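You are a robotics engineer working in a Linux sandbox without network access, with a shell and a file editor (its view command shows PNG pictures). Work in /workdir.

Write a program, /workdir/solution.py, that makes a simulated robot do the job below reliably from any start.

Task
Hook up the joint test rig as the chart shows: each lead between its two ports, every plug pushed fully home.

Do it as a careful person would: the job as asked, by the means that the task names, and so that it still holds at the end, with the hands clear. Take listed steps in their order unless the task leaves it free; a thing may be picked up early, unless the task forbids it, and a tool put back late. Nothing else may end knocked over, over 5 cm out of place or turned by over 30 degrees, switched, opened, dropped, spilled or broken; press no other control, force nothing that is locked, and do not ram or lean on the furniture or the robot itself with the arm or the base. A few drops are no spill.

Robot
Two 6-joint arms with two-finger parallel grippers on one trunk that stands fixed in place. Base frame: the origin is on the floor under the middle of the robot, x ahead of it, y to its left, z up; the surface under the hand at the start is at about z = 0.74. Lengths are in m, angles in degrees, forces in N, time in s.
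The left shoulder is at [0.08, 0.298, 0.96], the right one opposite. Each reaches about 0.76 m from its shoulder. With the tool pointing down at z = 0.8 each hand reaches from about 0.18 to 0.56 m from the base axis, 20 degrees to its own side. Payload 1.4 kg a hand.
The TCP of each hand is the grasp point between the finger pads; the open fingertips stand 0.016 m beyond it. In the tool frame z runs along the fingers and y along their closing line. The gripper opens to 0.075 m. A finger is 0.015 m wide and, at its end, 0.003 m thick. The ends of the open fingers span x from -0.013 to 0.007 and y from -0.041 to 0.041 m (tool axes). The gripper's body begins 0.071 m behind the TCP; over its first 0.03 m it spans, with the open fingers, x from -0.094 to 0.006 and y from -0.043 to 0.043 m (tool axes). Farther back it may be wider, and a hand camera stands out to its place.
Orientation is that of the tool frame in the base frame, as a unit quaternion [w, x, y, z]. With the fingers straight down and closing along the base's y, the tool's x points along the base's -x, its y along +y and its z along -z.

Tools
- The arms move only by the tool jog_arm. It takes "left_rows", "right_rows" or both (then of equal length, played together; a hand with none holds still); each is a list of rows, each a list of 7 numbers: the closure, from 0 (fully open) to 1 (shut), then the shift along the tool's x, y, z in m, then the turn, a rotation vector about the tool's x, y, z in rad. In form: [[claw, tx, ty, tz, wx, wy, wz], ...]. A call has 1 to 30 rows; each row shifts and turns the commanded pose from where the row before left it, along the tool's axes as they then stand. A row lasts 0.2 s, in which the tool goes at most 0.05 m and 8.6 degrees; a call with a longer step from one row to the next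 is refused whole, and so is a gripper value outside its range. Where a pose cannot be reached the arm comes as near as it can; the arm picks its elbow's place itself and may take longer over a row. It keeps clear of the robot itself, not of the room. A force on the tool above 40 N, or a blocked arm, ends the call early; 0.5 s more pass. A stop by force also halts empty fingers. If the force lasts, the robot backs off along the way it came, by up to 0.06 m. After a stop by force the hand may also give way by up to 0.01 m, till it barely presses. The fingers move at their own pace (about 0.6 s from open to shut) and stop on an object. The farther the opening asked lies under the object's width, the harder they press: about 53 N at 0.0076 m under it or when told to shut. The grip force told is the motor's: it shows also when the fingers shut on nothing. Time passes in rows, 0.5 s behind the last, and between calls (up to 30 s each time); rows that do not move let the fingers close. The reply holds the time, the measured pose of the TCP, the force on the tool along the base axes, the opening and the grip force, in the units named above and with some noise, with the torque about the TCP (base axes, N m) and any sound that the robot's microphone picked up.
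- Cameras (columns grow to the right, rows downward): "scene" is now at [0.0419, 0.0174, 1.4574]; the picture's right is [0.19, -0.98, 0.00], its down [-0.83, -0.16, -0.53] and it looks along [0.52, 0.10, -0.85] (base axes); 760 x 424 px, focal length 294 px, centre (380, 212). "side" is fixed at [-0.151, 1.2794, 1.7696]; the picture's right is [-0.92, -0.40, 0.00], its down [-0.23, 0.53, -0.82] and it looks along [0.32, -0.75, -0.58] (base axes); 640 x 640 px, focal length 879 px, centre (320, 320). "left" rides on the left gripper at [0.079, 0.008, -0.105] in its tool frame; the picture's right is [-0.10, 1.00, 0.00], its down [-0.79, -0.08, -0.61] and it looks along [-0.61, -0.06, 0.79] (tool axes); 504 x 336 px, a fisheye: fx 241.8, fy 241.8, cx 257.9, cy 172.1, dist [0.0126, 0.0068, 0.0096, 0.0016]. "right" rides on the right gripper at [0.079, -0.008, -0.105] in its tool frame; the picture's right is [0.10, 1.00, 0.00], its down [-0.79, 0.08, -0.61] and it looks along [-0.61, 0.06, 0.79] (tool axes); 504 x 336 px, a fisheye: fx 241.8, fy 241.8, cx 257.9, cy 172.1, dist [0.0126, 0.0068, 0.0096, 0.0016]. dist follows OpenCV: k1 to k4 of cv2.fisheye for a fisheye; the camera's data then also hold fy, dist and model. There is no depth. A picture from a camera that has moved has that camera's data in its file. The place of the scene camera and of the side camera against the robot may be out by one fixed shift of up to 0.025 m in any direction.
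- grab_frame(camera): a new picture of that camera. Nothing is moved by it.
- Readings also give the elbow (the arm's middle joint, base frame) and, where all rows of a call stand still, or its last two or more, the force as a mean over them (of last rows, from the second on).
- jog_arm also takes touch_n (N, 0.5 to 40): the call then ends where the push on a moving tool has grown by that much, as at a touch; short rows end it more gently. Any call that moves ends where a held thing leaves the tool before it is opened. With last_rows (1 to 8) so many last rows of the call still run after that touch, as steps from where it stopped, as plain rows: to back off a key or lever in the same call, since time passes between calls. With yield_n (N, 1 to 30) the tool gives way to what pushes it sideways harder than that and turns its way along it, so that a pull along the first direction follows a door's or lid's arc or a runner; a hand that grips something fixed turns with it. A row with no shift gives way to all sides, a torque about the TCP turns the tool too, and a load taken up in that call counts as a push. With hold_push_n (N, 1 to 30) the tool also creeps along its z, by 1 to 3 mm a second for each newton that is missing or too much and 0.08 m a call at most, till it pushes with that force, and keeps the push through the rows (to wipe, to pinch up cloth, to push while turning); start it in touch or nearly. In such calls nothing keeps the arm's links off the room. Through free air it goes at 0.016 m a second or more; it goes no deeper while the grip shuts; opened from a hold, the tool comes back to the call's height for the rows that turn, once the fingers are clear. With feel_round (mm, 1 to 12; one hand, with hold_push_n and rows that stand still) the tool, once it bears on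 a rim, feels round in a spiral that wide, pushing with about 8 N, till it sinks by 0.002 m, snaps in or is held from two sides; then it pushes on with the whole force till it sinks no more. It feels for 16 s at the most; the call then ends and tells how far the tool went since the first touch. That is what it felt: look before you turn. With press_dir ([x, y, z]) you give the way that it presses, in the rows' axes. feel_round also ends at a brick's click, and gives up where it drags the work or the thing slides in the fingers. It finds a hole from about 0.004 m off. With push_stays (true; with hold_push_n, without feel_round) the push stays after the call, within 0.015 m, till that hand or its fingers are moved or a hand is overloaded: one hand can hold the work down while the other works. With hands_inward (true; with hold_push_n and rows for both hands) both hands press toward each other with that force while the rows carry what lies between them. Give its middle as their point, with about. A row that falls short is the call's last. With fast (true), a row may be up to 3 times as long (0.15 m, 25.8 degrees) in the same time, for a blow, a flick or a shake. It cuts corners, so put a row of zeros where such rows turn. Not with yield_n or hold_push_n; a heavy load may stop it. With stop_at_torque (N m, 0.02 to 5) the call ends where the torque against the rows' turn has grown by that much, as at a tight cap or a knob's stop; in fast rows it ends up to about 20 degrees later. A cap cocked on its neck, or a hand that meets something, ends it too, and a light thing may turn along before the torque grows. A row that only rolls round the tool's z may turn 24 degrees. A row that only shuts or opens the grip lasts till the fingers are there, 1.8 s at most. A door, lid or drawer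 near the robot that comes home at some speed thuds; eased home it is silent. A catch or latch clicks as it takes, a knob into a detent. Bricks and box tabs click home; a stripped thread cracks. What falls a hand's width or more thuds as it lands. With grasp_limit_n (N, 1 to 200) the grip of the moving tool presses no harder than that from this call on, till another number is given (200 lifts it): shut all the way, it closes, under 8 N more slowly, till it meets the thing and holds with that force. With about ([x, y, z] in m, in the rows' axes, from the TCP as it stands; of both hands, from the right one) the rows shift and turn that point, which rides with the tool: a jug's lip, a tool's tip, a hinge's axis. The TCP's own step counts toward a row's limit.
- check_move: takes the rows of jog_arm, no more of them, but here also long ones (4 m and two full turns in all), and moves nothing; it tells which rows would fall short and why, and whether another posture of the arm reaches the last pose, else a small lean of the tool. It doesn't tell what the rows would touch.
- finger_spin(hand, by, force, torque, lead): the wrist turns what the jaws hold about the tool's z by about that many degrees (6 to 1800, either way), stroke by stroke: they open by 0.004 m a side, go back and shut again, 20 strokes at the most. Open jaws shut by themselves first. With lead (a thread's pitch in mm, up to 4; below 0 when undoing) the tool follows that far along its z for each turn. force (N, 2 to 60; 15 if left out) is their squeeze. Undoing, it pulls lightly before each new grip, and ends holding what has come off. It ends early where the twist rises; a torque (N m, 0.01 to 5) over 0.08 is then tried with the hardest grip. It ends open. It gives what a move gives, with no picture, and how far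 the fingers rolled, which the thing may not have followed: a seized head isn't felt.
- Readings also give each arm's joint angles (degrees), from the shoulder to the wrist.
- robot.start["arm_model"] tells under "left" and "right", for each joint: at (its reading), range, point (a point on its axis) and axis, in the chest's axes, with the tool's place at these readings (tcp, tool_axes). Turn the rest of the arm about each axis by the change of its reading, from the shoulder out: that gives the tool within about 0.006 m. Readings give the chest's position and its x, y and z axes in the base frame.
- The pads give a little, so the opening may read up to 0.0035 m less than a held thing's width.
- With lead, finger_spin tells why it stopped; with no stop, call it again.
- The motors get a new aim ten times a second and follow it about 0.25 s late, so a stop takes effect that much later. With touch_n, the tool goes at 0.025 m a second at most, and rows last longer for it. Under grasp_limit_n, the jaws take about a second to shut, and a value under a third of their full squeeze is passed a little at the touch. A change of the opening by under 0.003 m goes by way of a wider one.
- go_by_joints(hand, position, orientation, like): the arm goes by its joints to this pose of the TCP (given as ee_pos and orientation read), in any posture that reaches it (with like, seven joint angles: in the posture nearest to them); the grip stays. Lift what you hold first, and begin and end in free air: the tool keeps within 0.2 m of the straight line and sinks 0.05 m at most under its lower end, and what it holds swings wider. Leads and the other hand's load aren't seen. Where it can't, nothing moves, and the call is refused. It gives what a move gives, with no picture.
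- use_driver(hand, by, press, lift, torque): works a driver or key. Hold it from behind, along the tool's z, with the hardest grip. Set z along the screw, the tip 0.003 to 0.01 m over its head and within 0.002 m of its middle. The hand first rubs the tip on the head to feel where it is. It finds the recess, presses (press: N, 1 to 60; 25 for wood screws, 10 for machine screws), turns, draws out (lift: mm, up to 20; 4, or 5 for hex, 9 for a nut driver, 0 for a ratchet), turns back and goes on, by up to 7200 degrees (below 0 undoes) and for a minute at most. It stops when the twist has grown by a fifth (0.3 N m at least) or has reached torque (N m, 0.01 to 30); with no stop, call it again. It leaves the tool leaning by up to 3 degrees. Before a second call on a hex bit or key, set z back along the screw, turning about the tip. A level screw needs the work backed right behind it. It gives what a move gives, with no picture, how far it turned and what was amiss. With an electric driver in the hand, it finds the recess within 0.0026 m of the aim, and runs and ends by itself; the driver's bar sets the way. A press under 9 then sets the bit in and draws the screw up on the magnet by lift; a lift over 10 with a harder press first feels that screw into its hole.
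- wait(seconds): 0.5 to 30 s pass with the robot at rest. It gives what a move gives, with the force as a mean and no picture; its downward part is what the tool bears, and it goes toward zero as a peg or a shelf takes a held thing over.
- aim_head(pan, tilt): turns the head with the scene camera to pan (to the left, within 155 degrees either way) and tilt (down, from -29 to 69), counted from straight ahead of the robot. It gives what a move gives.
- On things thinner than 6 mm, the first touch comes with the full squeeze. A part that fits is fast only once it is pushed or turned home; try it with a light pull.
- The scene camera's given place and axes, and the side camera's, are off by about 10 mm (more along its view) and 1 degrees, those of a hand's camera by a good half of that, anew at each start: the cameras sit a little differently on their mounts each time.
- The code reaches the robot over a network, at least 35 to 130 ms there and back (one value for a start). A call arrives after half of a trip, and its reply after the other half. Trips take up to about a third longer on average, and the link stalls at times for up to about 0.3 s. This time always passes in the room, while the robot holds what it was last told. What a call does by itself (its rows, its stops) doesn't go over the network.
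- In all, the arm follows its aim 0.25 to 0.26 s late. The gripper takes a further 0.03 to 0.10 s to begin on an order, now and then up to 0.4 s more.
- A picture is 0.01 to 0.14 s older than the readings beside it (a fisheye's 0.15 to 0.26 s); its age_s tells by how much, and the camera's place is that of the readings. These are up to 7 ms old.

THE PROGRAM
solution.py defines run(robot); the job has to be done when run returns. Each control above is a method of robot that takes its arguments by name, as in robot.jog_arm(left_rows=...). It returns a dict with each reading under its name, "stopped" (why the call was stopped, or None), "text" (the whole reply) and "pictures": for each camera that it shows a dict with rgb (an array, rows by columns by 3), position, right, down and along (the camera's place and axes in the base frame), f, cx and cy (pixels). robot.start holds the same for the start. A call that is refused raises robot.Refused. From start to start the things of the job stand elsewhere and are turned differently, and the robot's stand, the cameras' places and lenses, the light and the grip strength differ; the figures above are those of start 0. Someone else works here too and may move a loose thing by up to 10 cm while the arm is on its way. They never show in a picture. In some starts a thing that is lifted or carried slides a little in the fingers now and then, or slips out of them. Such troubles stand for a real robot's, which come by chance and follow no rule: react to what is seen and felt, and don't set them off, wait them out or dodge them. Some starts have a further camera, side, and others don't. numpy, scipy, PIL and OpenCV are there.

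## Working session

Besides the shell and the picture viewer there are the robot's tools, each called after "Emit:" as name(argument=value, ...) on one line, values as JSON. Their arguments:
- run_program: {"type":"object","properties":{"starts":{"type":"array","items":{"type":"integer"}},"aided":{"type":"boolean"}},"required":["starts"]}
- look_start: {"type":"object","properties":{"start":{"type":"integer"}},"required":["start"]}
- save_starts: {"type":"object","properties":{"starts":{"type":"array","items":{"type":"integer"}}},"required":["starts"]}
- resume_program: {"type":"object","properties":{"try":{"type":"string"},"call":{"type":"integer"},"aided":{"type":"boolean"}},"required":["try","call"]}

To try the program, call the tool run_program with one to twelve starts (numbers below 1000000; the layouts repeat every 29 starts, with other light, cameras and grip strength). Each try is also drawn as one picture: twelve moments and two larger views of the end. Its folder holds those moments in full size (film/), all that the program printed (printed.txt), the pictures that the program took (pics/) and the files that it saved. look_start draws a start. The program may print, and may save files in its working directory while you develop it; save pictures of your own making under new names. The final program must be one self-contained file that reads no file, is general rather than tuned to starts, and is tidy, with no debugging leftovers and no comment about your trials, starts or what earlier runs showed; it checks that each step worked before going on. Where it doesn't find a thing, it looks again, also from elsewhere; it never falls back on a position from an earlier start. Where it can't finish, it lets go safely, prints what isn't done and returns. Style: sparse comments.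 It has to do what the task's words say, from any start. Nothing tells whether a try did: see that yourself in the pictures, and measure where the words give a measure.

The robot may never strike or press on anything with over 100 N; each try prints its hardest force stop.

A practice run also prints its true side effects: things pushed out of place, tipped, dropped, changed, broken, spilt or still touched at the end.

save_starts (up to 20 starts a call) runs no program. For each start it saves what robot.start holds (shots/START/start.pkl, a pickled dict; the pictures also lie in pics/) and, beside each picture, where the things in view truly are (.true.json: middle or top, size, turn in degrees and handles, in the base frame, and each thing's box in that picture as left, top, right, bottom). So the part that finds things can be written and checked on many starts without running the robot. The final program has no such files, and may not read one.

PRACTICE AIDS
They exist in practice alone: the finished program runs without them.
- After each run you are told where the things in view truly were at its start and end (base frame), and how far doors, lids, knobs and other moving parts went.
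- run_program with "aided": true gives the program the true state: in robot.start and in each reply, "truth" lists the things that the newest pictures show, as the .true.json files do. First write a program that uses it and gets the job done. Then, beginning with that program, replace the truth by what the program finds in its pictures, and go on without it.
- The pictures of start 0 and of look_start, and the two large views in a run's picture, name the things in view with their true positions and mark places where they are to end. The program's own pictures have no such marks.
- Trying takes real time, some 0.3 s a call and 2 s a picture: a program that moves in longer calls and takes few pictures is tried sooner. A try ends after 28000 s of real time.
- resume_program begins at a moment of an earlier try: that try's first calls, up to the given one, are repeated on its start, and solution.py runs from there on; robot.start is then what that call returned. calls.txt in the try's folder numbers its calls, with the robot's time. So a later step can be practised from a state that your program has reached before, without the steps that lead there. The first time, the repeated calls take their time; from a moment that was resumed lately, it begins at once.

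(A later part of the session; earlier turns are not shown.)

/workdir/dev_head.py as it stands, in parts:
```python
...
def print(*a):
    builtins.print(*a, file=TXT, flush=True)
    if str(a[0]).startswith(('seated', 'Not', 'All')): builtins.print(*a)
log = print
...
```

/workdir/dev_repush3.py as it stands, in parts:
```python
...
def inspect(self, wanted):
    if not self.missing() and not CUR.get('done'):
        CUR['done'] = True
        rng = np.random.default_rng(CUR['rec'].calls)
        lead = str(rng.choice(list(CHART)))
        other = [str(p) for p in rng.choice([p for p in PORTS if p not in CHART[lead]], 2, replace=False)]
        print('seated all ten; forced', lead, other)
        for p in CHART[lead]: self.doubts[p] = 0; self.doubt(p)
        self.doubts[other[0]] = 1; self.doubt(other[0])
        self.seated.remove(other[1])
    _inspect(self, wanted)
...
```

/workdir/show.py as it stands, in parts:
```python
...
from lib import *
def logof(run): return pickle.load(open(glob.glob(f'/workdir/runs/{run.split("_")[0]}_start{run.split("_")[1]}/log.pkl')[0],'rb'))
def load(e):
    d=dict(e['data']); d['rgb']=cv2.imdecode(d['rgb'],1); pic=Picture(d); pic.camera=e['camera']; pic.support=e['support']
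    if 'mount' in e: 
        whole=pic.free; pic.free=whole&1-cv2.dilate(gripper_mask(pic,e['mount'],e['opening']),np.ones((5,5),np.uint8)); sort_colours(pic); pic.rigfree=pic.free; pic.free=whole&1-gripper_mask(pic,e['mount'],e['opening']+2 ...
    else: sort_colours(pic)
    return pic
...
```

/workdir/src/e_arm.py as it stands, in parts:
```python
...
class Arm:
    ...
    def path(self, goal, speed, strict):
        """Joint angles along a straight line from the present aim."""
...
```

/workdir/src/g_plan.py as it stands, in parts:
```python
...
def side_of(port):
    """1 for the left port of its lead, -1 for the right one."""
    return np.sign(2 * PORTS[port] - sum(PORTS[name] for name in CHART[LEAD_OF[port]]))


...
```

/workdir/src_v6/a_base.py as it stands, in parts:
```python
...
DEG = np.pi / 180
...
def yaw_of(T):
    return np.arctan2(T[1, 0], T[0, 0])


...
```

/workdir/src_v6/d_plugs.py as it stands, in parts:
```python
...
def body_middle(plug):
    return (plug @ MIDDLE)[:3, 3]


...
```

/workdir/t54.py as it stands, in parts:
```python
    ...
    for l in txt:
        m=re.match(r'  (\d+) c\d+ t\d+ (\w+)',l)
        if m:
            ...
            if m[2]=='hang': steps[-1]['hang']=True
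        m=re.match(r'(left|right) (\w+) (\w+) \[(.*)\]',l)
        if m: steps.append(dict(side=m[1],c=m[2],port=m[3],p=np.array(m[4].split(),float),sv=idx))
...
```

```bash
cd /workdir && grep -E 'survey|search|order' runs/028_start76/log.txt | cut -c1-90 | head -50; cat src/d_plugs.py
```

```text
  0 c17 t34 survey s0.00 loose  scores 
  order 7.2 orange grey green blue yellow
  12 c70 t164 survey s0.00 loose  scores 
  order 4.4 grey orange green blue yellow
  23 c107 t238 survey s0.00 loose  scores 
  order 4.1 grey green blue yellow
  34 c149 t329 survey s0.00 loose  scores 
  order 4.0 grey green blue yellow
  45 c187 t400 survey s0.00 loose  scores 
  order 4.7 green blue yellow
  56 c232 t500 survey s0.00 loose  scores 
  order 3.0 blue yellow green
  67 c269 t565 survey s0.00 loose  scores blu0.61
  order 3.1 blue yellow
  78 c311 t653 survey s0.00 loose  scores yel0.00
  order 3.0 blue yellow
  89 c351 t718 survey s0.00 loose  scores yel0.65
  order 3.5 yellow
  92 c358 t735 survey s0.00 loose  scores yel0.65
  order 2.9 yellow
  95 c365 t752 survey s0.00 loose  scores yel0.65
  order 2.9 yellow
  98 c372 t767 survey s0.00 loose  scores yel0.65
  order 2.9 yellow
  101 c379 t782 survey s0.00 loose  scores yel0.65
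  order 2.9 yellow
  104 c386 t797 survey s0.00 loose  scores yel0.65
  order 2.8 yellow
  107 c393 t814 survey s0.00 loose  scores yel0.65
  order 2.8 yellow
  110 c400 t830 survey s0.00 loose  scores yel0.65
  order 2.9 yellow
  113 c407 t847 survey s0.00 loose  scores yel0.65
  order 2.9 yellow
  116 c414 t863 survey s0.00 loose  scores yel0.64
  order 2.9 yellow
  119 c421 t880 survey s0.00 loose  scores yel0.65
  order 2.8 yellow
  130 c434 t911 survey s0.00 loose  scores yel0.66
  order 2.9 yellow
  133 c441 t927 survey s0.00 loose  scores yel0.65
  order 2.9 yellow
  136 c448 t941 survey s0.00 loose  scores yel0.65
  order 2.8 yellow
  139 c455 t955 survey s0.00 loose  scores yel0.65
  order 2.9 yellow
  142 c462 t971 survey s0.00 loose  scores yel0.65
  order 2.8 yellow
  145 c469 t988 survey s0.00 loose  scores yel0.65
  order 2.9 yellow


# ---------------------------------------------------------------- plugs and cables
# Plug frame: origin in the middle of the body's front face, x along the nose, z up.

BODY_LENGTH, HALF_WIDTH, NOSE_LENGTH, RELIEF_RADIUS = 31 * MM, 8.35 * MM, 12 * MM, 3.9 * MM
LEAD_COLOURS = {'orange': (190, 108, 26), 'green': (48, 110, 62), 'grey': (128, 132, 141),
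                'yellow': (170, 146, 28), 'blue': (40, 100, 166)}
BODY = np.array([(x, a * (HALF_WIDTH - inset - cut_y), b * (HALF_WIDTH - inset - cut_z))
                 for x, inset in ((0, 1.3 * MM), (-MM, 0), (-28.3 * MM, 0), (-BODY_LENGTH, 2.2 * MM))
                 for a in (1, -1) for b in (1, -1) for cut_y, cut_z in ((0, 2.4 * MM), (2.4 * MM, 0))])
OWN, OTHERS, BLACK, BRIGHT = range(4)
# Points on the body's top, on the strain relief, round it, on the cable and ahead of the nose.
PROBES = [np.array(group) * MM for group in (
    [(x, 0, 6) for x in (-6, -12, -18, -24)], [(x, 0, 0) for x in (-34, -36, -38)], [(-38, -11, 0), (-38, 11, 0), (-50, 0, 0)],
    [(x, 0, -1) for x in (-46, -49)], [(x, 0, 0) for x in (18, 22, 26)])]
MIDDLE = pose((-BODY_LENGTH / 2, 0, 0))
MAT_POINTS = np.array([(x, y, 0) for x in np.arange(-0.28, -0.01, 0.006) for y in np.arange(-0.28, 0.38, 0.006)])


def chroma(rgb):
    rgb = np.asarray(rgb, np.float32)
    return np.stack([rgb[..., 0] - rgb[..., 1], rgb[..., 2] - rgb[..., 1]], -1) / (rgb.sum(-1, keepdims=True) + 30)


def sort_colours(picture):
    """Gives the picture a map for each lead's colour and one for black, all judged against the mat."""
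    pixels = picture.project(apply(inverse(picture.camera), MAT_POINTS))
    seen = picture.sample(pixels)[picture.is_free(pixels)]
    mat = np.array(MAT_COLOUR, np.float32)
    if len(seen) > 30:
        likely = np.linalg.norm(chroma(seen) - chroma(mat), axis=1) < 0.07
        mat = np.median(seen[likely], axis=0) if likely.sum() > 20 else mat
    balanced = picture.rgb * (np.array(MAT_COLOUR, np.float32) / mat)
    picture.tint = tint = chroma(balanced) - chroma(MAT_COLOUR)
    bright = balanced.mean(2) / np.mean(MAT_COLOUR)
    picture.layers = {}
    picture.maps = {'black': np.clip((0.65 - balanced.max(2) / max(MAT_COLOUR)) / 0.25, 0, 1)}
    for colour, rgb in LEAD_COLOURS.items():
        way = chroma(rgb) - chroma(MAT_COLOUR)
        share = tint @ way / (way @ way)
        aside = np.linalg.norm(tint - share[..., None] * way, axis=2)
        if colour == 'grey':
            match = np.clip(3 - share, 0, 1) * np.clip(2 - aside / 0.03, 0, 1) * np.clip((bright - 0.45) / 0.2, 0, 1)
        else:
            match = np.clip(2 - aside / (0.02 + 0.06 * np.abs(share)), 0, 1)
        picture.maps[colour] = (np.clip(2 * share - 0.4, 0, 1) * match).astype(np.float32)
    # Where orange or yellow blends into the mat it passes through grey.
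    warm = cv2.dilate(picture.maps['orange'] + picture.maps['yellow'], np.ones((5, 5), np.uint8))
    picture.maps['grey'] *= np.clip(1 - 2 * warm, 0, 1)
    picture.maps['orange'] *= 1 - picture.maps['yellow']
    if picture.dist is None:
        for low, high in BULK[:-1]:
            corners = picture.project(apply(inverse(picture.camera), list(itertools.product(*zip(low, high)))))
            for name in picture.maps:
                if name == 'black' or low[0] > 0:
                    cv2.fillConvexPoly(picture.maps[name], cv2.convexHull(np.round(corners).astype(np.int32)), 0)


def plug_outline(eye, spacing=2 * MM):
    """Points and directions round the body's silhouette, seen from eye (in the plug's frame)."""
    view = unit(BODY.mean(0) - eye)
    across = unit(np.cross(view, [0.3, 0.5, 0.8]))
    rays = BODY - eye
    flat = np.column_stack([rays @ across, rays @ np.cross(view, across)]) / (rays @ view)[:, None]
    corners = BODY[cv2.convexHull((1e3 * flat).astype(np.float32), clockwise=False, returnPoints=False)[:, 0]]
    sides = np.roll(corners, -1, axis=0) - corners
    lengths = np.linalg.norm(np.cross(sides, view), axis=1)
    ends = np.cumsum(lengths)
    along = np.arange(spacing / 2, ends[-1], spacing)
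    index = np.searchsorted(ends, along)
    return corners[index] + sides[index] * (1 - (ends[index] - along) / lengths[index])[:, None], unit(sides[index])


def layers(picture, colour):
    """Four maps in one: this lead, the other leads, black, and the log of brightness."""
    if colour not in picture.layers:
        others = np.max([picture.maps[name] for name in LEAD_COLOURS if name != colour], axis=0)
        picture.layers[colour] = np.dstack([picture.maps[colour], others, picture.maps['black'], np.log(picture.rgb.mean(2) + 20)])
    return picture.layers[colour]


def score_plug(picture, colour, plugs):
    """How much like a plug the picture is at each of several like poses (in the rig frame); 1 at best."""
    views = inverse(picture.camera) @ plugs
    eye = inverse(views[0])[:3, 3]
    points, ways = plug_outline(eye, 3 * MM)
    outward = unit(np.cross(ways, points - eye)) * max(1.5 * MM, 1.5 * np.linalg.norm(eye) / picture.focal[0])
    groups = [points - outward, points + outward, points + 3 * outward, *PROBES]
    pixels = picture.project(np.vstack(groups) @ np.swapaxes(views[:, :3, :3], 1, 2) + views[:, None, :3, 3])
    values = picture.sample(pixels, layers(picture, colour))
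    values[~picture.is_free(pixels), :3] = (0, 1, 0)
    inner, outer, far, top, relief, beside, cable, ahead = np.split(values, np.cumsum([len(g) for g in groups[:-1]]), axis=1)

    def differs(a, b):
        return np.clip(np.abs(a[..., BRIGHT] - b[..., BRIGHT]) / 0.12 - 0.4, 0, 1)

    own, hidden = np.concatenate([inner, top, top], axis=1)[..., [OWN, OTHERS]].mean(1).T
    body = own + 0.7 * np.minimum(hidden, np.minimum(own, 1 - own))
    # On a ground of the plug's own tint, a step in brightness has to do as its border.
    spill = outer[..., OWN] * (1 - far[..., OWN] * differs(inner, outer))
    dark = np.maximum(relief[..., BLACK].mean(1) - beside[..., BLACK].mean(1),
                      0.4 * (relief[..., OTHERS] * (1 - relief[..., OWN])).mean(1))
    tail = 0.8 * dark + 0.2 * cable[..., OWN].mean(1)
    if colour != 'grey':
        return (body - spill.mean(1)) * (0.55 + 0.45 * tail)
    # The metal nose is grey too, and so are the stripes on the mat.
    stripe = (ahead[..., OWN] * (1 - differs(ahead, top[:, :3]))).mean(1)
    sides = (points[:, 0] < -2 * MM) | (np.abs(points[:, 1]) > 5 * MM)
    return (body - spill[:, sides].mean(1) - 0.3 * stripe) * (0.42 + 0.58 * tail)


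def seek_plug(picture, colour, point, pivot=-BODY_LENGTH / 2, shifts=(0, -3, 3, -6, 6, -9, 9)):
    """The best level plug of this colour that has x = pivot on its axis near point: (score, pose)."""
    def best_of(point, yaws, shifts):
        offsets = np.array(list(itertools.product(shifts, repeat=2))) * MM
        found = []
        for yaw in yaws:
            plugs = np.tile(flat_pose(*point, yaw) @ pose((-pivot, 0, 0)), (len(offsets), 1, 1))
            plugs[:, :2, 3] += offsets
            scores = score_plug(picture, colour, plugs)
            found.append((scores.max(), plugs[np.argmax(scores)]))
        return max(found, key=lambda item: item[0])

    score, plug = best_of(point, np.arange(0, 360, 15) * DEG, shifts)
    if score < 0.25:
        return score, plug
    return best_of(apply(plug, (pivot, 0, 0)), yaw_of(plug) + np.arange(-12, 13, 4) * DEG, (0, -1, 1, -2, 2, -3, 3))


def search_plug(picture, colour, plug, covariance, random):
    """The likeliest pose near plug, whose shift and turn about its middle have this covariance."""
    information = np.linalg.inv(covariance)
    best, top = np.zeros(6), -1
    for scale in (1.2, 0.5, 0.2):
        batches = best + scale * random.multivariate_normal(np.zeros(6), covariance, (30, 60))
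        batches[:, :, 3:] = batches[:, :1, 3:]
        batches[0] = best + (batches[0] - batches[0, 0])
        for steps in batches:
            scores = score_plug(picture, colour, plug @ MIDDLE @ small_poses(steps) @ inverse(MIDDLE))
            scores -= 0.008 * np.einsum('ni,ij,nj->n', steps, information, steps)
            if scores.max() > top:
                best, top = steps[np.argmax(scores)], scores.max()
    return plug @ MIDDLE @ small_pose(best) @ inverse(MIDDLE)


def body_middle(plug):
    return (plug @ MIDDLE)[:3, 3]


def find_plugs(picture, colour):
    """All that might be lying plugs of a colour in the picture, as (score, pose), the best first."""
    x, y = np.meshgrid(np.arange(-0.32, -0.005, 2 * MM), np.arange(-0.42, 0.48, 2 * MM), indexing='ij')
    grid = np.stack([x, y, np.full_like(x, HALF_WIDTH)], -1)
    pixels = picture.project(apply(inverse(picture.camera), grid))
    own, _, black, _ = cv2.split(picture.sample(pixels, layers(picture, colour)) * picture.is_free(pixels)[..., None])

    def blur(image, sigma):
        return cv2.GaussianBlur(image, (0, 0), sigma)

    def peaks(image, least):
        found = np.argwhere((image == cv2.dilate(image, np.ones((9, 9)))) & (image > least))
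        return [grid[tuple(peak)] for peak in sorted(found, key=lambda peak: -image[tuple(peak)])[:7]]

    found = [seek_plug(picture, colour, point) for point in peaks(blur(own, 3) - 0.7 * blur(own, 9), 0.25)]
    reliefs = (blur(black, 1.2) - 2 * blur(black, 5)) * np.minimum(5 * blur(own, 5), 1)
    found += [seek_plug(picture, colour, point, -BODY_LENGTH - 5 * MM, (0, -2, 2)) for point in peaks(reliefs, 0.12)]
    plugs = []
    for score, plug in sorted(found, key=lambda item: -item[0]):
        if score > 0.35 and all(np.linalg.norm(body_middle(plug) - body_middle(p)) > 16 * MM for _, p in plugs):
            plugs.append((score, plug))
    return plugs


def relief_outline(eye):
    """The arc where the black strain relief stands out against the body's rear face; none from the front."""
    if eye[0] > -BODY_LENGTH - 0.25 * np.linalg.norm(eye):
        return np.zeros((0, 3)), np.zeros((0, 3))
    angles = np.arctan2(eye[2], eye[1]) + np.linspace(-65, 65, 9) * DEG
    ring = np.column_stack([0 * angles, np.cos(angles), np.sin(angles)])
    return RELIEF_RADIUS * ring - (BODY_LENGTH, 0, 0), np.cross([1, 0, 0], ring)


def add_border(marks, picture, colour, layer, view, outline, reach):
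    """Marks where one of a lead's layers falls off, near an outline at the pose view (in the camera's frame).

    Gives how many points of the outline are not hidden."""
    points, ways = outline
    if not len(points):
        return 0
    pixels, normals = picture.normals(apply(view, points), ways @ view[:3, :3].T)
    offsets = np.arange(-reach - 2, reach + 2.1, 0.5)
    values = picture.sample(pixels[:, None] + offsets[:, None] * normals[:, None], layers(picture, colour))
    share, bright = values[..., layer], values[..., BRIGHT]
    ground = picture.sample(pixels + (reach + 5) * normals, layers(picture, colour))[:, layer, None] * (layer == OWN)
    step = np.clip(np.abs(bright[:, :-6] - bright[:, 6:]) / 0.25, 0, 0.8)
    fall = cv2.blur(share[:, :-6] - share[:, 6:] * (1 - ground * step), (3, 1))
    best = np.argmax(fall * np.exp(-0.5 * (offsets[3:-3] / (1.5 * reach)) ** 2), axis=1)
    strength = fall[np.arange(len(best)), best]
    cables = np.max([picture.maps[name] for name in LEAD_COLOURS if name not in (colour, 'grey')], axis=0)
    shown = (picture.sample(pixels - 1.5 * normals, cables) < 0.5) & picture.is_free(pixels)
    pixels = pixels + offsets[3:-3][best, None] * normals
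    profile = picture.sample(pixels[:, None] + np.arange(-2.5, 2.6, 0.5)[:, None] * normals[:, None])
    change = profile[:, 0] - profile[:, -1]
    size = np.linalg.norm(change, axis=1)
    share = np.einsum('nsc,nc->ns', profile - profile[:, -1:], change) / np.maximum(size, 1)[:, None] ** 2
    pixels = pixels + (0.5 * np.clip(share, 0, 1).sum(1) - 2.75)[:, None] * normals
    keep = (strength > 0.4) & (size > 10) & shown & picture.is_free(pixels)
    marks.add(points[keep], pixels[keep], normals[keep], 0.6 + 15 / size[keep])
    return shown.sum()


def fit_plug(picture, colour, view, prior, start=None, reaches=(4, 2.5, 1.5)):
    """Refines a plug's pose in the camera's frame; prior is the covariance of its shift and turn about its middle.

    Gives the pose, its covariance, and the shares of the body's and of the relief's outline that were met."""
    def model(step):
        return view @ MIDDLE @ small_pose(step) @ inverse(MIDDLE)

    x = np.zeros(6) if start is None else pose_step(inverse(view @ MIDDLE) @ start @ MIDDLE)
    for reach in reaches:
        marks, eye = Marks(), inverse(model(x))[:3, 3]
        body = plug_outline(eye, 1.5 * MM)
        shown = add_border(marks, picture, colour, OWN, model(x), body, reach)
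        count = len(marks.points)
        add_border(marks, picture, colour, BLACK, model(x), relief_outline(eye), reach)
        x, covariance = marks.solve(picture, model, x, prior, 1.2 * reach, swell=0.3)
    met = np.abs(marks.errors(picture, model(x))) < 1
    return model(x), covariance, met[:count].sum() / max(shown, 0.6 * len(body[0])), met[count:].sum() / 9


def fit_held(picture, colour, view, slack, random):
    """The pose (in the camera's frame) of a plug that was held at view; None if the picture shows nothing like it."""
    marks = Marks()
    add_border(marks, picture, colour, BLACK, view, relief_outline(inverse(view)[:3, 3]), 3)
    if slack == 1 and len(marks.points) > 5 and np.median(np.abs(marks.errors(picture, view))) < 0.6:
        return view
    near, _, body, relief = fit_plug(picture, colour, view, slack * spread(0.6, 0.5, 0.7, 0.5, 2, 0.5))
    note('refit', picture, colour, near, body=body, relief=relief, change=inverse(view) @ near)
    if body > 0.5 and relief > 0.7:
        return near
    wide = spread(6, 0.5, 3.5, 0.5, 14, 0.5)
    start = inverse(picture.camera) @ search_plug(picture, colour, picture.camera @ view, wide, random)
    far, _, far_body, _ = fit_plug(picture, colour, view, wide, start)
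    gain = np.subtract(*[score_plug(picture, colour, picture.camera @ fit[None])[0] for fit in (far, near)])
    note('refit', picture, colour, far, body=far_body, gain=gain, change=inverse(view) @ far)
    if far_body > 0.55 and gain > 0.3:
        return far
    if body > 0.6 or body > 0.15 and relief > 0.7:
        return near
    return view if body + 0.4 * relief > 0.35 or slack > 1 else None
```

```bash
cd /workdir && grep -A6 -m2 'right yellow' runs/028_start76/log.txt | cut -c1-120; python show.py 028_76 "[89,92]" 2.6 && cp v/a.png v/b.png; RAW=1 python show.py 028_138 "[k for k,e in enumerate(L) if e['tag']=='survey'][:28]" 1.3
```

```text
right yellow STOP [-47.7 -299.1 8.3 0.0 0.0 11.0]
  90 c353 t726 sight s0.77 body 1.00 relief 0.00 plug [-43.2 -294.2 11.0 0.4 -11.1 11.5]
  grip 2 3.3 [0.16 0.1  0.12 0.17]
  91 c355 t731 sight s0.82 body 0.95 relief 1.00 plug [-41.4 -293.7 8.2 0.7 -0.6 11.6]
TROUBLE the plug lies otherwise
  92 c358 t735 survey s0.00 loose  scores yel0.65
  order 2.9 yellow
right yellow STOP [-47.5 -306.0 8.3 0.0 0.0 0.0]
  93 c360 t744 sight s0.73 body 1.00 relief 0.00 plug [-43.9 -294.4 12.7 2.2 -13.0 11.9]
  grip 2 2.95 [0.13 0.11 0.12 0.14]
  94 c362 t748 sight s0.82 body 0.95 relief 1.00 plug [-41.5 -293.5 8.5 1.6 -0.6 11.9]
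TROUBLE the plug lies otherwise
  95 c365 t752 survey s0.00 loose  scores yel0.65
  order 2.9 yellow
```

View /workdir/v/b.png

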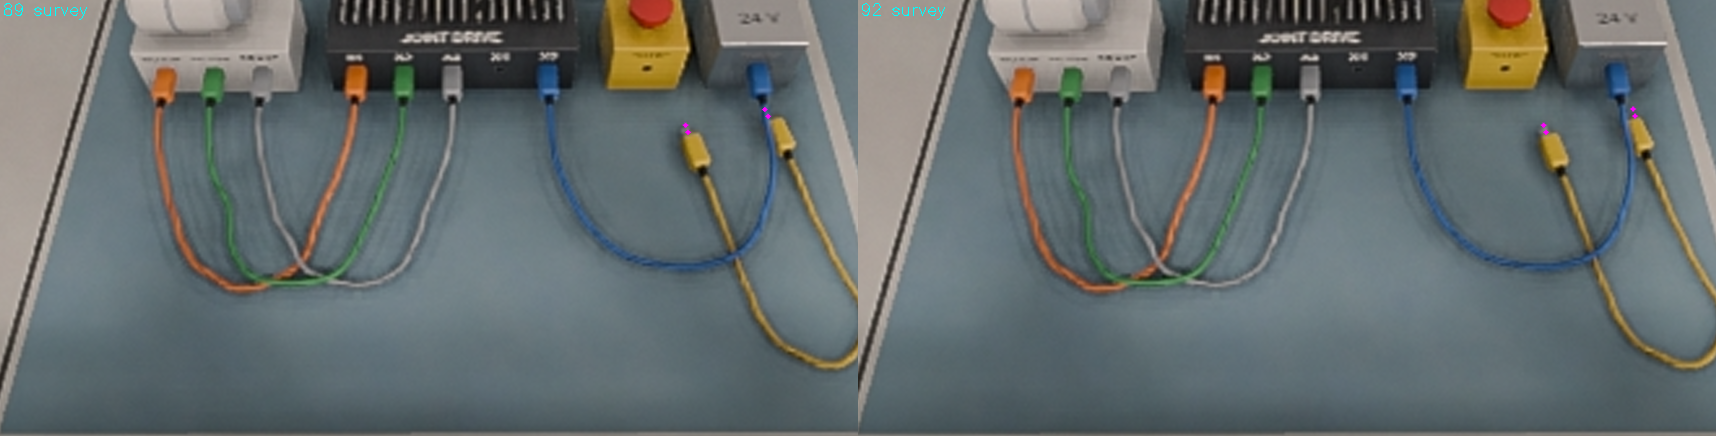

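View /workdir/v/a.png

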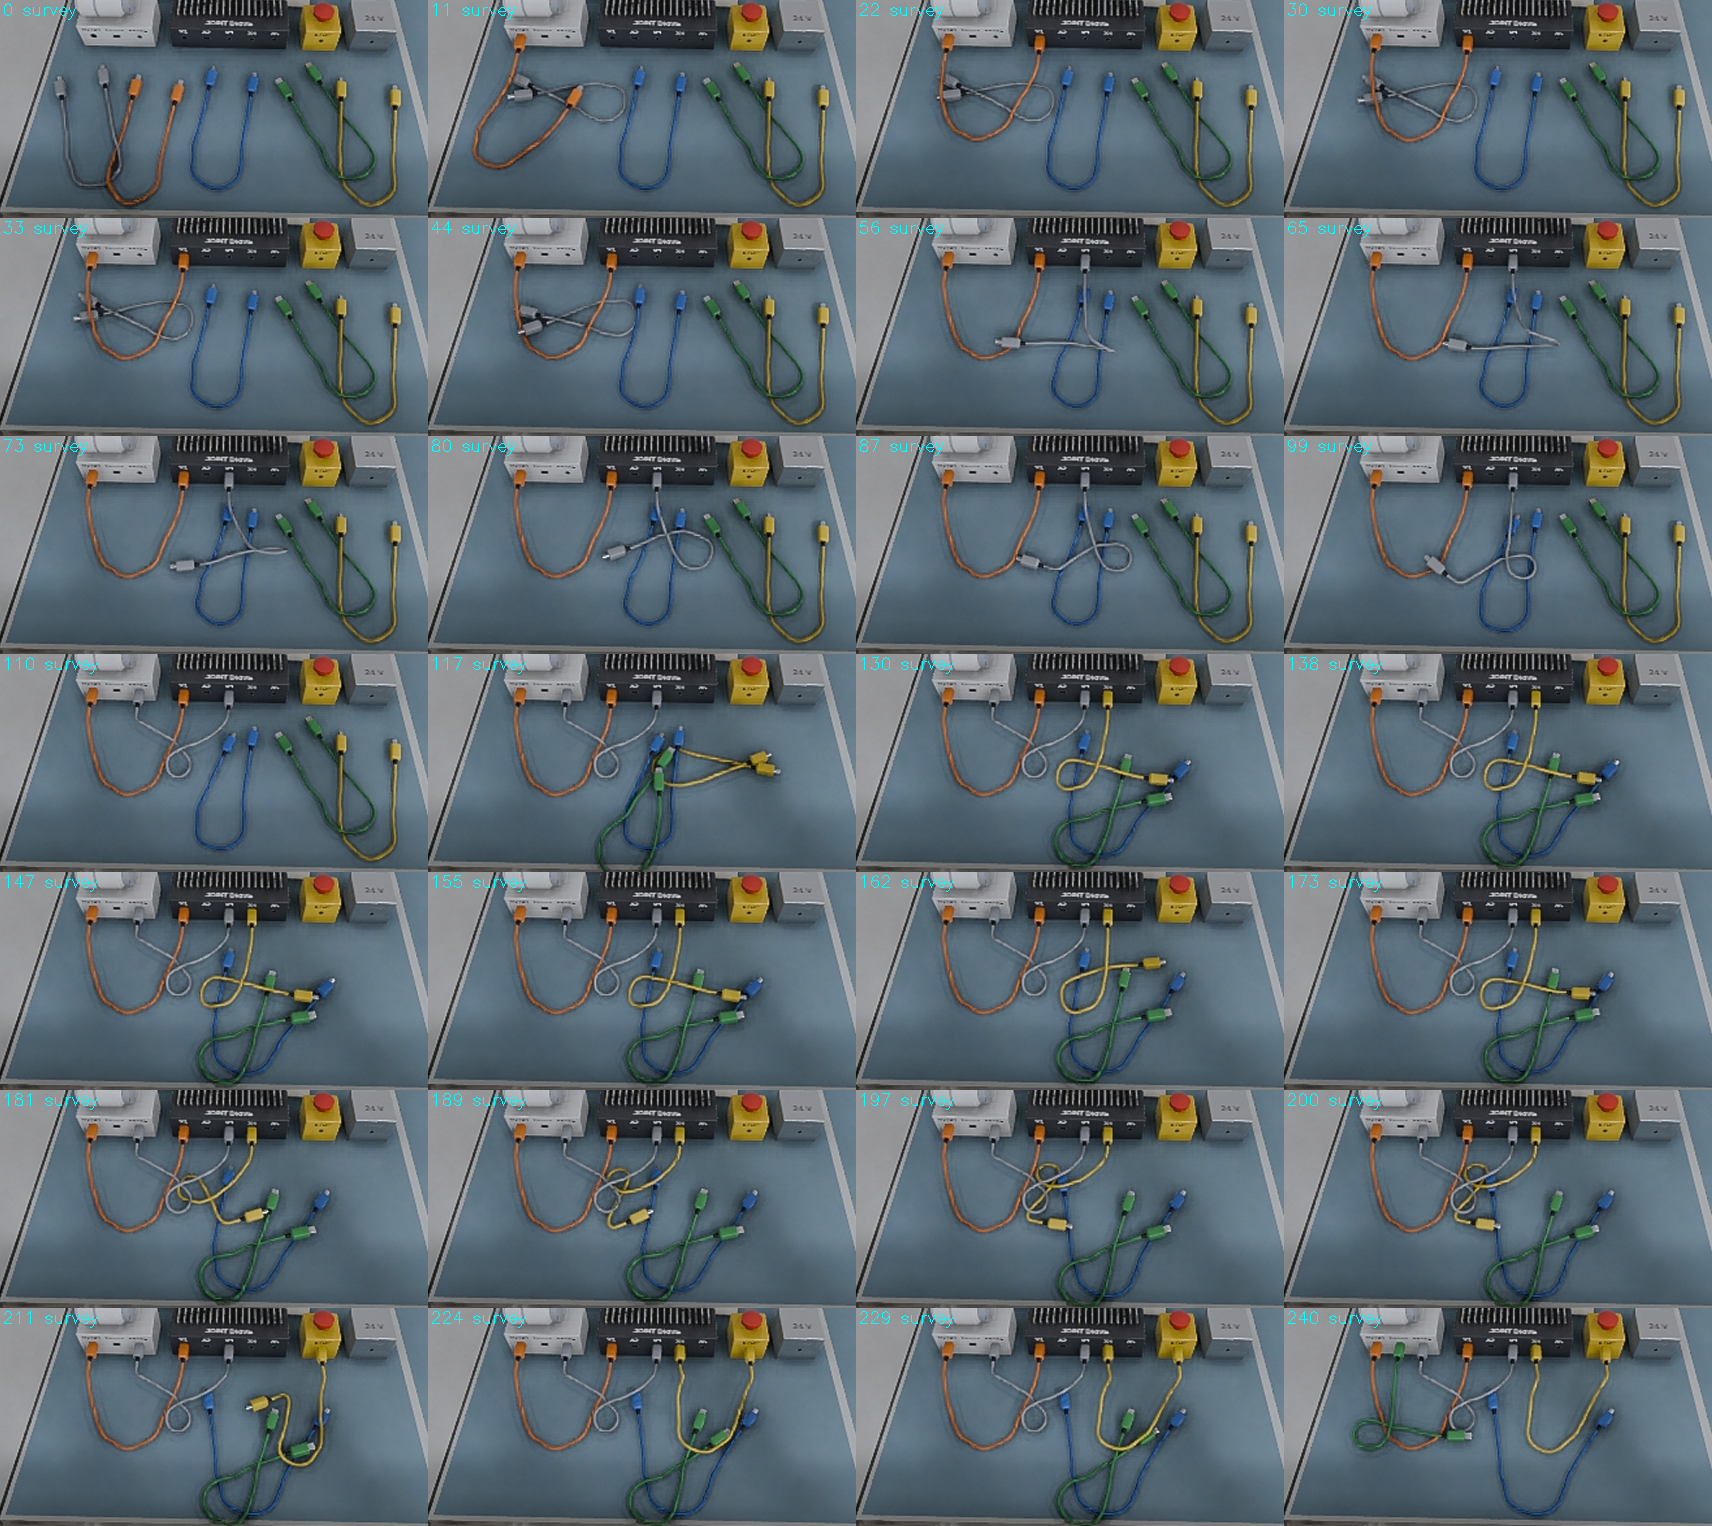

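```bash
cd /workdir && cat > t73.py <<'EOF'
from show import *
import re
rows=[]
for d in sorted(glob.glob('runs/02[2-8]_start*')):
    if not os.path.exists(d+'/log.pkl'): continue
    L=pickle.load(open(d+'/log.pkl','rb'))
    lines=open(d+'/log.txt').read().split('seated all ten')[0].split('\n')
    last=None; sv=None; cur=None
    for i,l in enumerate(lines):
        m=re.match(r'  (\d+) c\d+ t\d+ (\w+)',l)
        if m and m.group(2)=='grasp': last=int(m.group(1))
        if m and m.group(2)=='survey': sv=int(m.group(1))
        m=re.match(r'(left|right) (\w+) (\w+) \[(.*)\]',l)
        if m: cur=m.groups()
        if l.startswith('  landing'):
            e=L[last]; P=e['camera']@e['view']; mid=body_middle(P); c=e['colour']; port=cur[2]
            others=[p for cc,p in L[sv]['loose'] if cc==c]
            restart=abs(P[2,3]-.035)<.004 and P[0,3]>-.008
            other=max(others,key=lambda p:np.linalg.norm(body_middle(p)-mid)) if len(others)>1-restart else None
            nxt=next((k for k in range(last,len(L)) if L[k]['tag']=='survey'),None)
            if nxt is None or port not in L[nxt]['seated']: continue
            far=[p for cc,p in L[nxt]['loose'] if cc==c]
            side=side_of(port)
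            fy=round(-side*yaw_of(far[0])/DEG) if far else None
            rows.append(dict(run=d[5:].replace('start',''),sv=sv,nxt=nxt,c=c,port=port,side=side,P=P,other=other,fy=fy,restart=restart,far=far[0] if far else None))
pickle.dump(rows,open('landings.pkl','wb'))
fy=np.array([r['fy'] for r in rows if r['fy'] is not None]); print(len(rows),len(fy)); print(np.histogram(fy,np.arange(-180,181,15)))
for r in rows:
    if r['fy'] is None or not 5<r['fy']<62:
        o=r['other']
        print(r['run'],r['sv'],r['nxt'],r['c'],r['port'],'restart' if r['restart'] else '','held',np.round(r['P'][:2,3]*1e3),round(yaw_of(r['P'])/DEG),'other',None if o is None else (np.round(o[:2,3]*1e3),round(yaw_of(o)/DEG)),'-> ',r['fy'])
EOF
python t73.py
```

```text
228 228
(array([  0,   1,   1,   0,   0,   1,   0,   0,   0,   0,   0,   1,   5,  16,  81, 100,   7,   3,   7,   3,   1,   0,   0,   1]), array([-180, -165, -150, -135, -120, -105,  -90,  -75,  -60,  -45,  -30,  -15,    0,   15,   30,   45,   60,   75,   90,  105,  120,  135,  150,  165,  180]))
022_32 79 90 orange X1  held [-72. 101.] -58 other (array([-100.,  156.]), 90) ->  86
022_37 51 62 blue SUPPLY  held [ -43. -113.] -1 other (array([-47., -31.]), 0) ->  0
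023_34 29 43 grey X3  held [-84. 187.] 36 other (array([-170.,  219.]), 109) ->  71
023_46 46 57 grey X3  held [-32. 141.] 0 other (array([-32., 222.]), -4) ->  68
023_51 75 86 green X2  held [ -46. -159.] 28 other (array([-87., -98.]), 26) ->  -105
023_51 119 130 green X2 restart held [ 1. 44.] -1 other (array([-94., 222.]), 30) ->  112
023_51 150 161 green ENCODER restart held [ 0. 44.] 0 other (array([-186.,   28.]), 8) ->  169
026_109 90 102 yellow X4  held [-115. -295.] -73 other (array([-154., -293.]), -105) ->  94
026_52 97 108 yellow STOP  held [ -50. -296.] 10 other (array([ -70., -220.]), 7) ->  3
026_54 44 55 grey X3  held [-72. 313.] 29 other (array([-277.,  352.]), -15) ->  -11
026_54 55 67 grey X3 restart held [ 0. -0.] 1 other (array([-274.,  353.]), -11) ->  94
026_80 114 130 yellow X4  held [-127. -323.] -72 other (array([-163., -328.]), -109) ->  101
027_66 0 11 orange MOTOR  held [-49. 169.] -2 other (array([-50.,  93.]), -4) ->  68
028_138 44 56 grey X3  held [-111.  252.] 75 other (array([-156.,  232.]), 127) ->  86
028_138 117 130 yellow X4  held [-125. -201.] -64 other (array([-153., -218.]), -101) ->  97
028_138 162 173 yellow X4 restart held [ -2. -44.] -1 other (array([ -92., -143.]), -60) ->  90
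028_138 200 211 yellow STOP restart held [ -2. -44.] -1 other (array([-191.,   29.]), -100) ->  116
028_138 229 240 green ENCODER  held [-132.  -85.] -21 other (array([-170., -124.]), -53) ->  94
028_138 266 277 green ENCODER restart held [  2. 220.] -2 other (array([-56., 285.]), -45) ->  127
028_138 299 310 green X2 restart held [  1. 220.] -3 other (array([-74., 237.]), -83) ->  -158
028_138 342 353 green X2 restart held [-2. 43.] 4 other (array([-78.,  26.]), -85) ->  -146
028_78 75 86 blue X5  held [-46. -49.] -32 other (array([-12., 161.]), 15) ->  105
028_78 112 123 blue X5 restart held [ -3. -88.] -1 other (array([ -87., -151.]), -60) ->  90
028_83 93 104 grey X3  held [-73. 313.] 29 other (array([-215.,  346.]), -15) ->  71
028_88 89 100 green ENCODER  held [-170.   -2.] 26 other (array([-140.,  -78.]), 26) ->  86
```

```bash
cd /workdir && RAW=1 python show.py 028_138 "[240,266,277,299,310,342,353]+[k for k,e in enumerate(L) if e['tag']=='survey'][-1:]" 023_51 "[75,86,119,130,150,161]" 028_78 "[75,86,112,123]" 026_54 "[55,67]" 028_88 "[89,100]" 022_32 "[79,90]" 026_109 "[90,102]" 023_34 "[29,43]" 1.3
```

```text
(no output)
```

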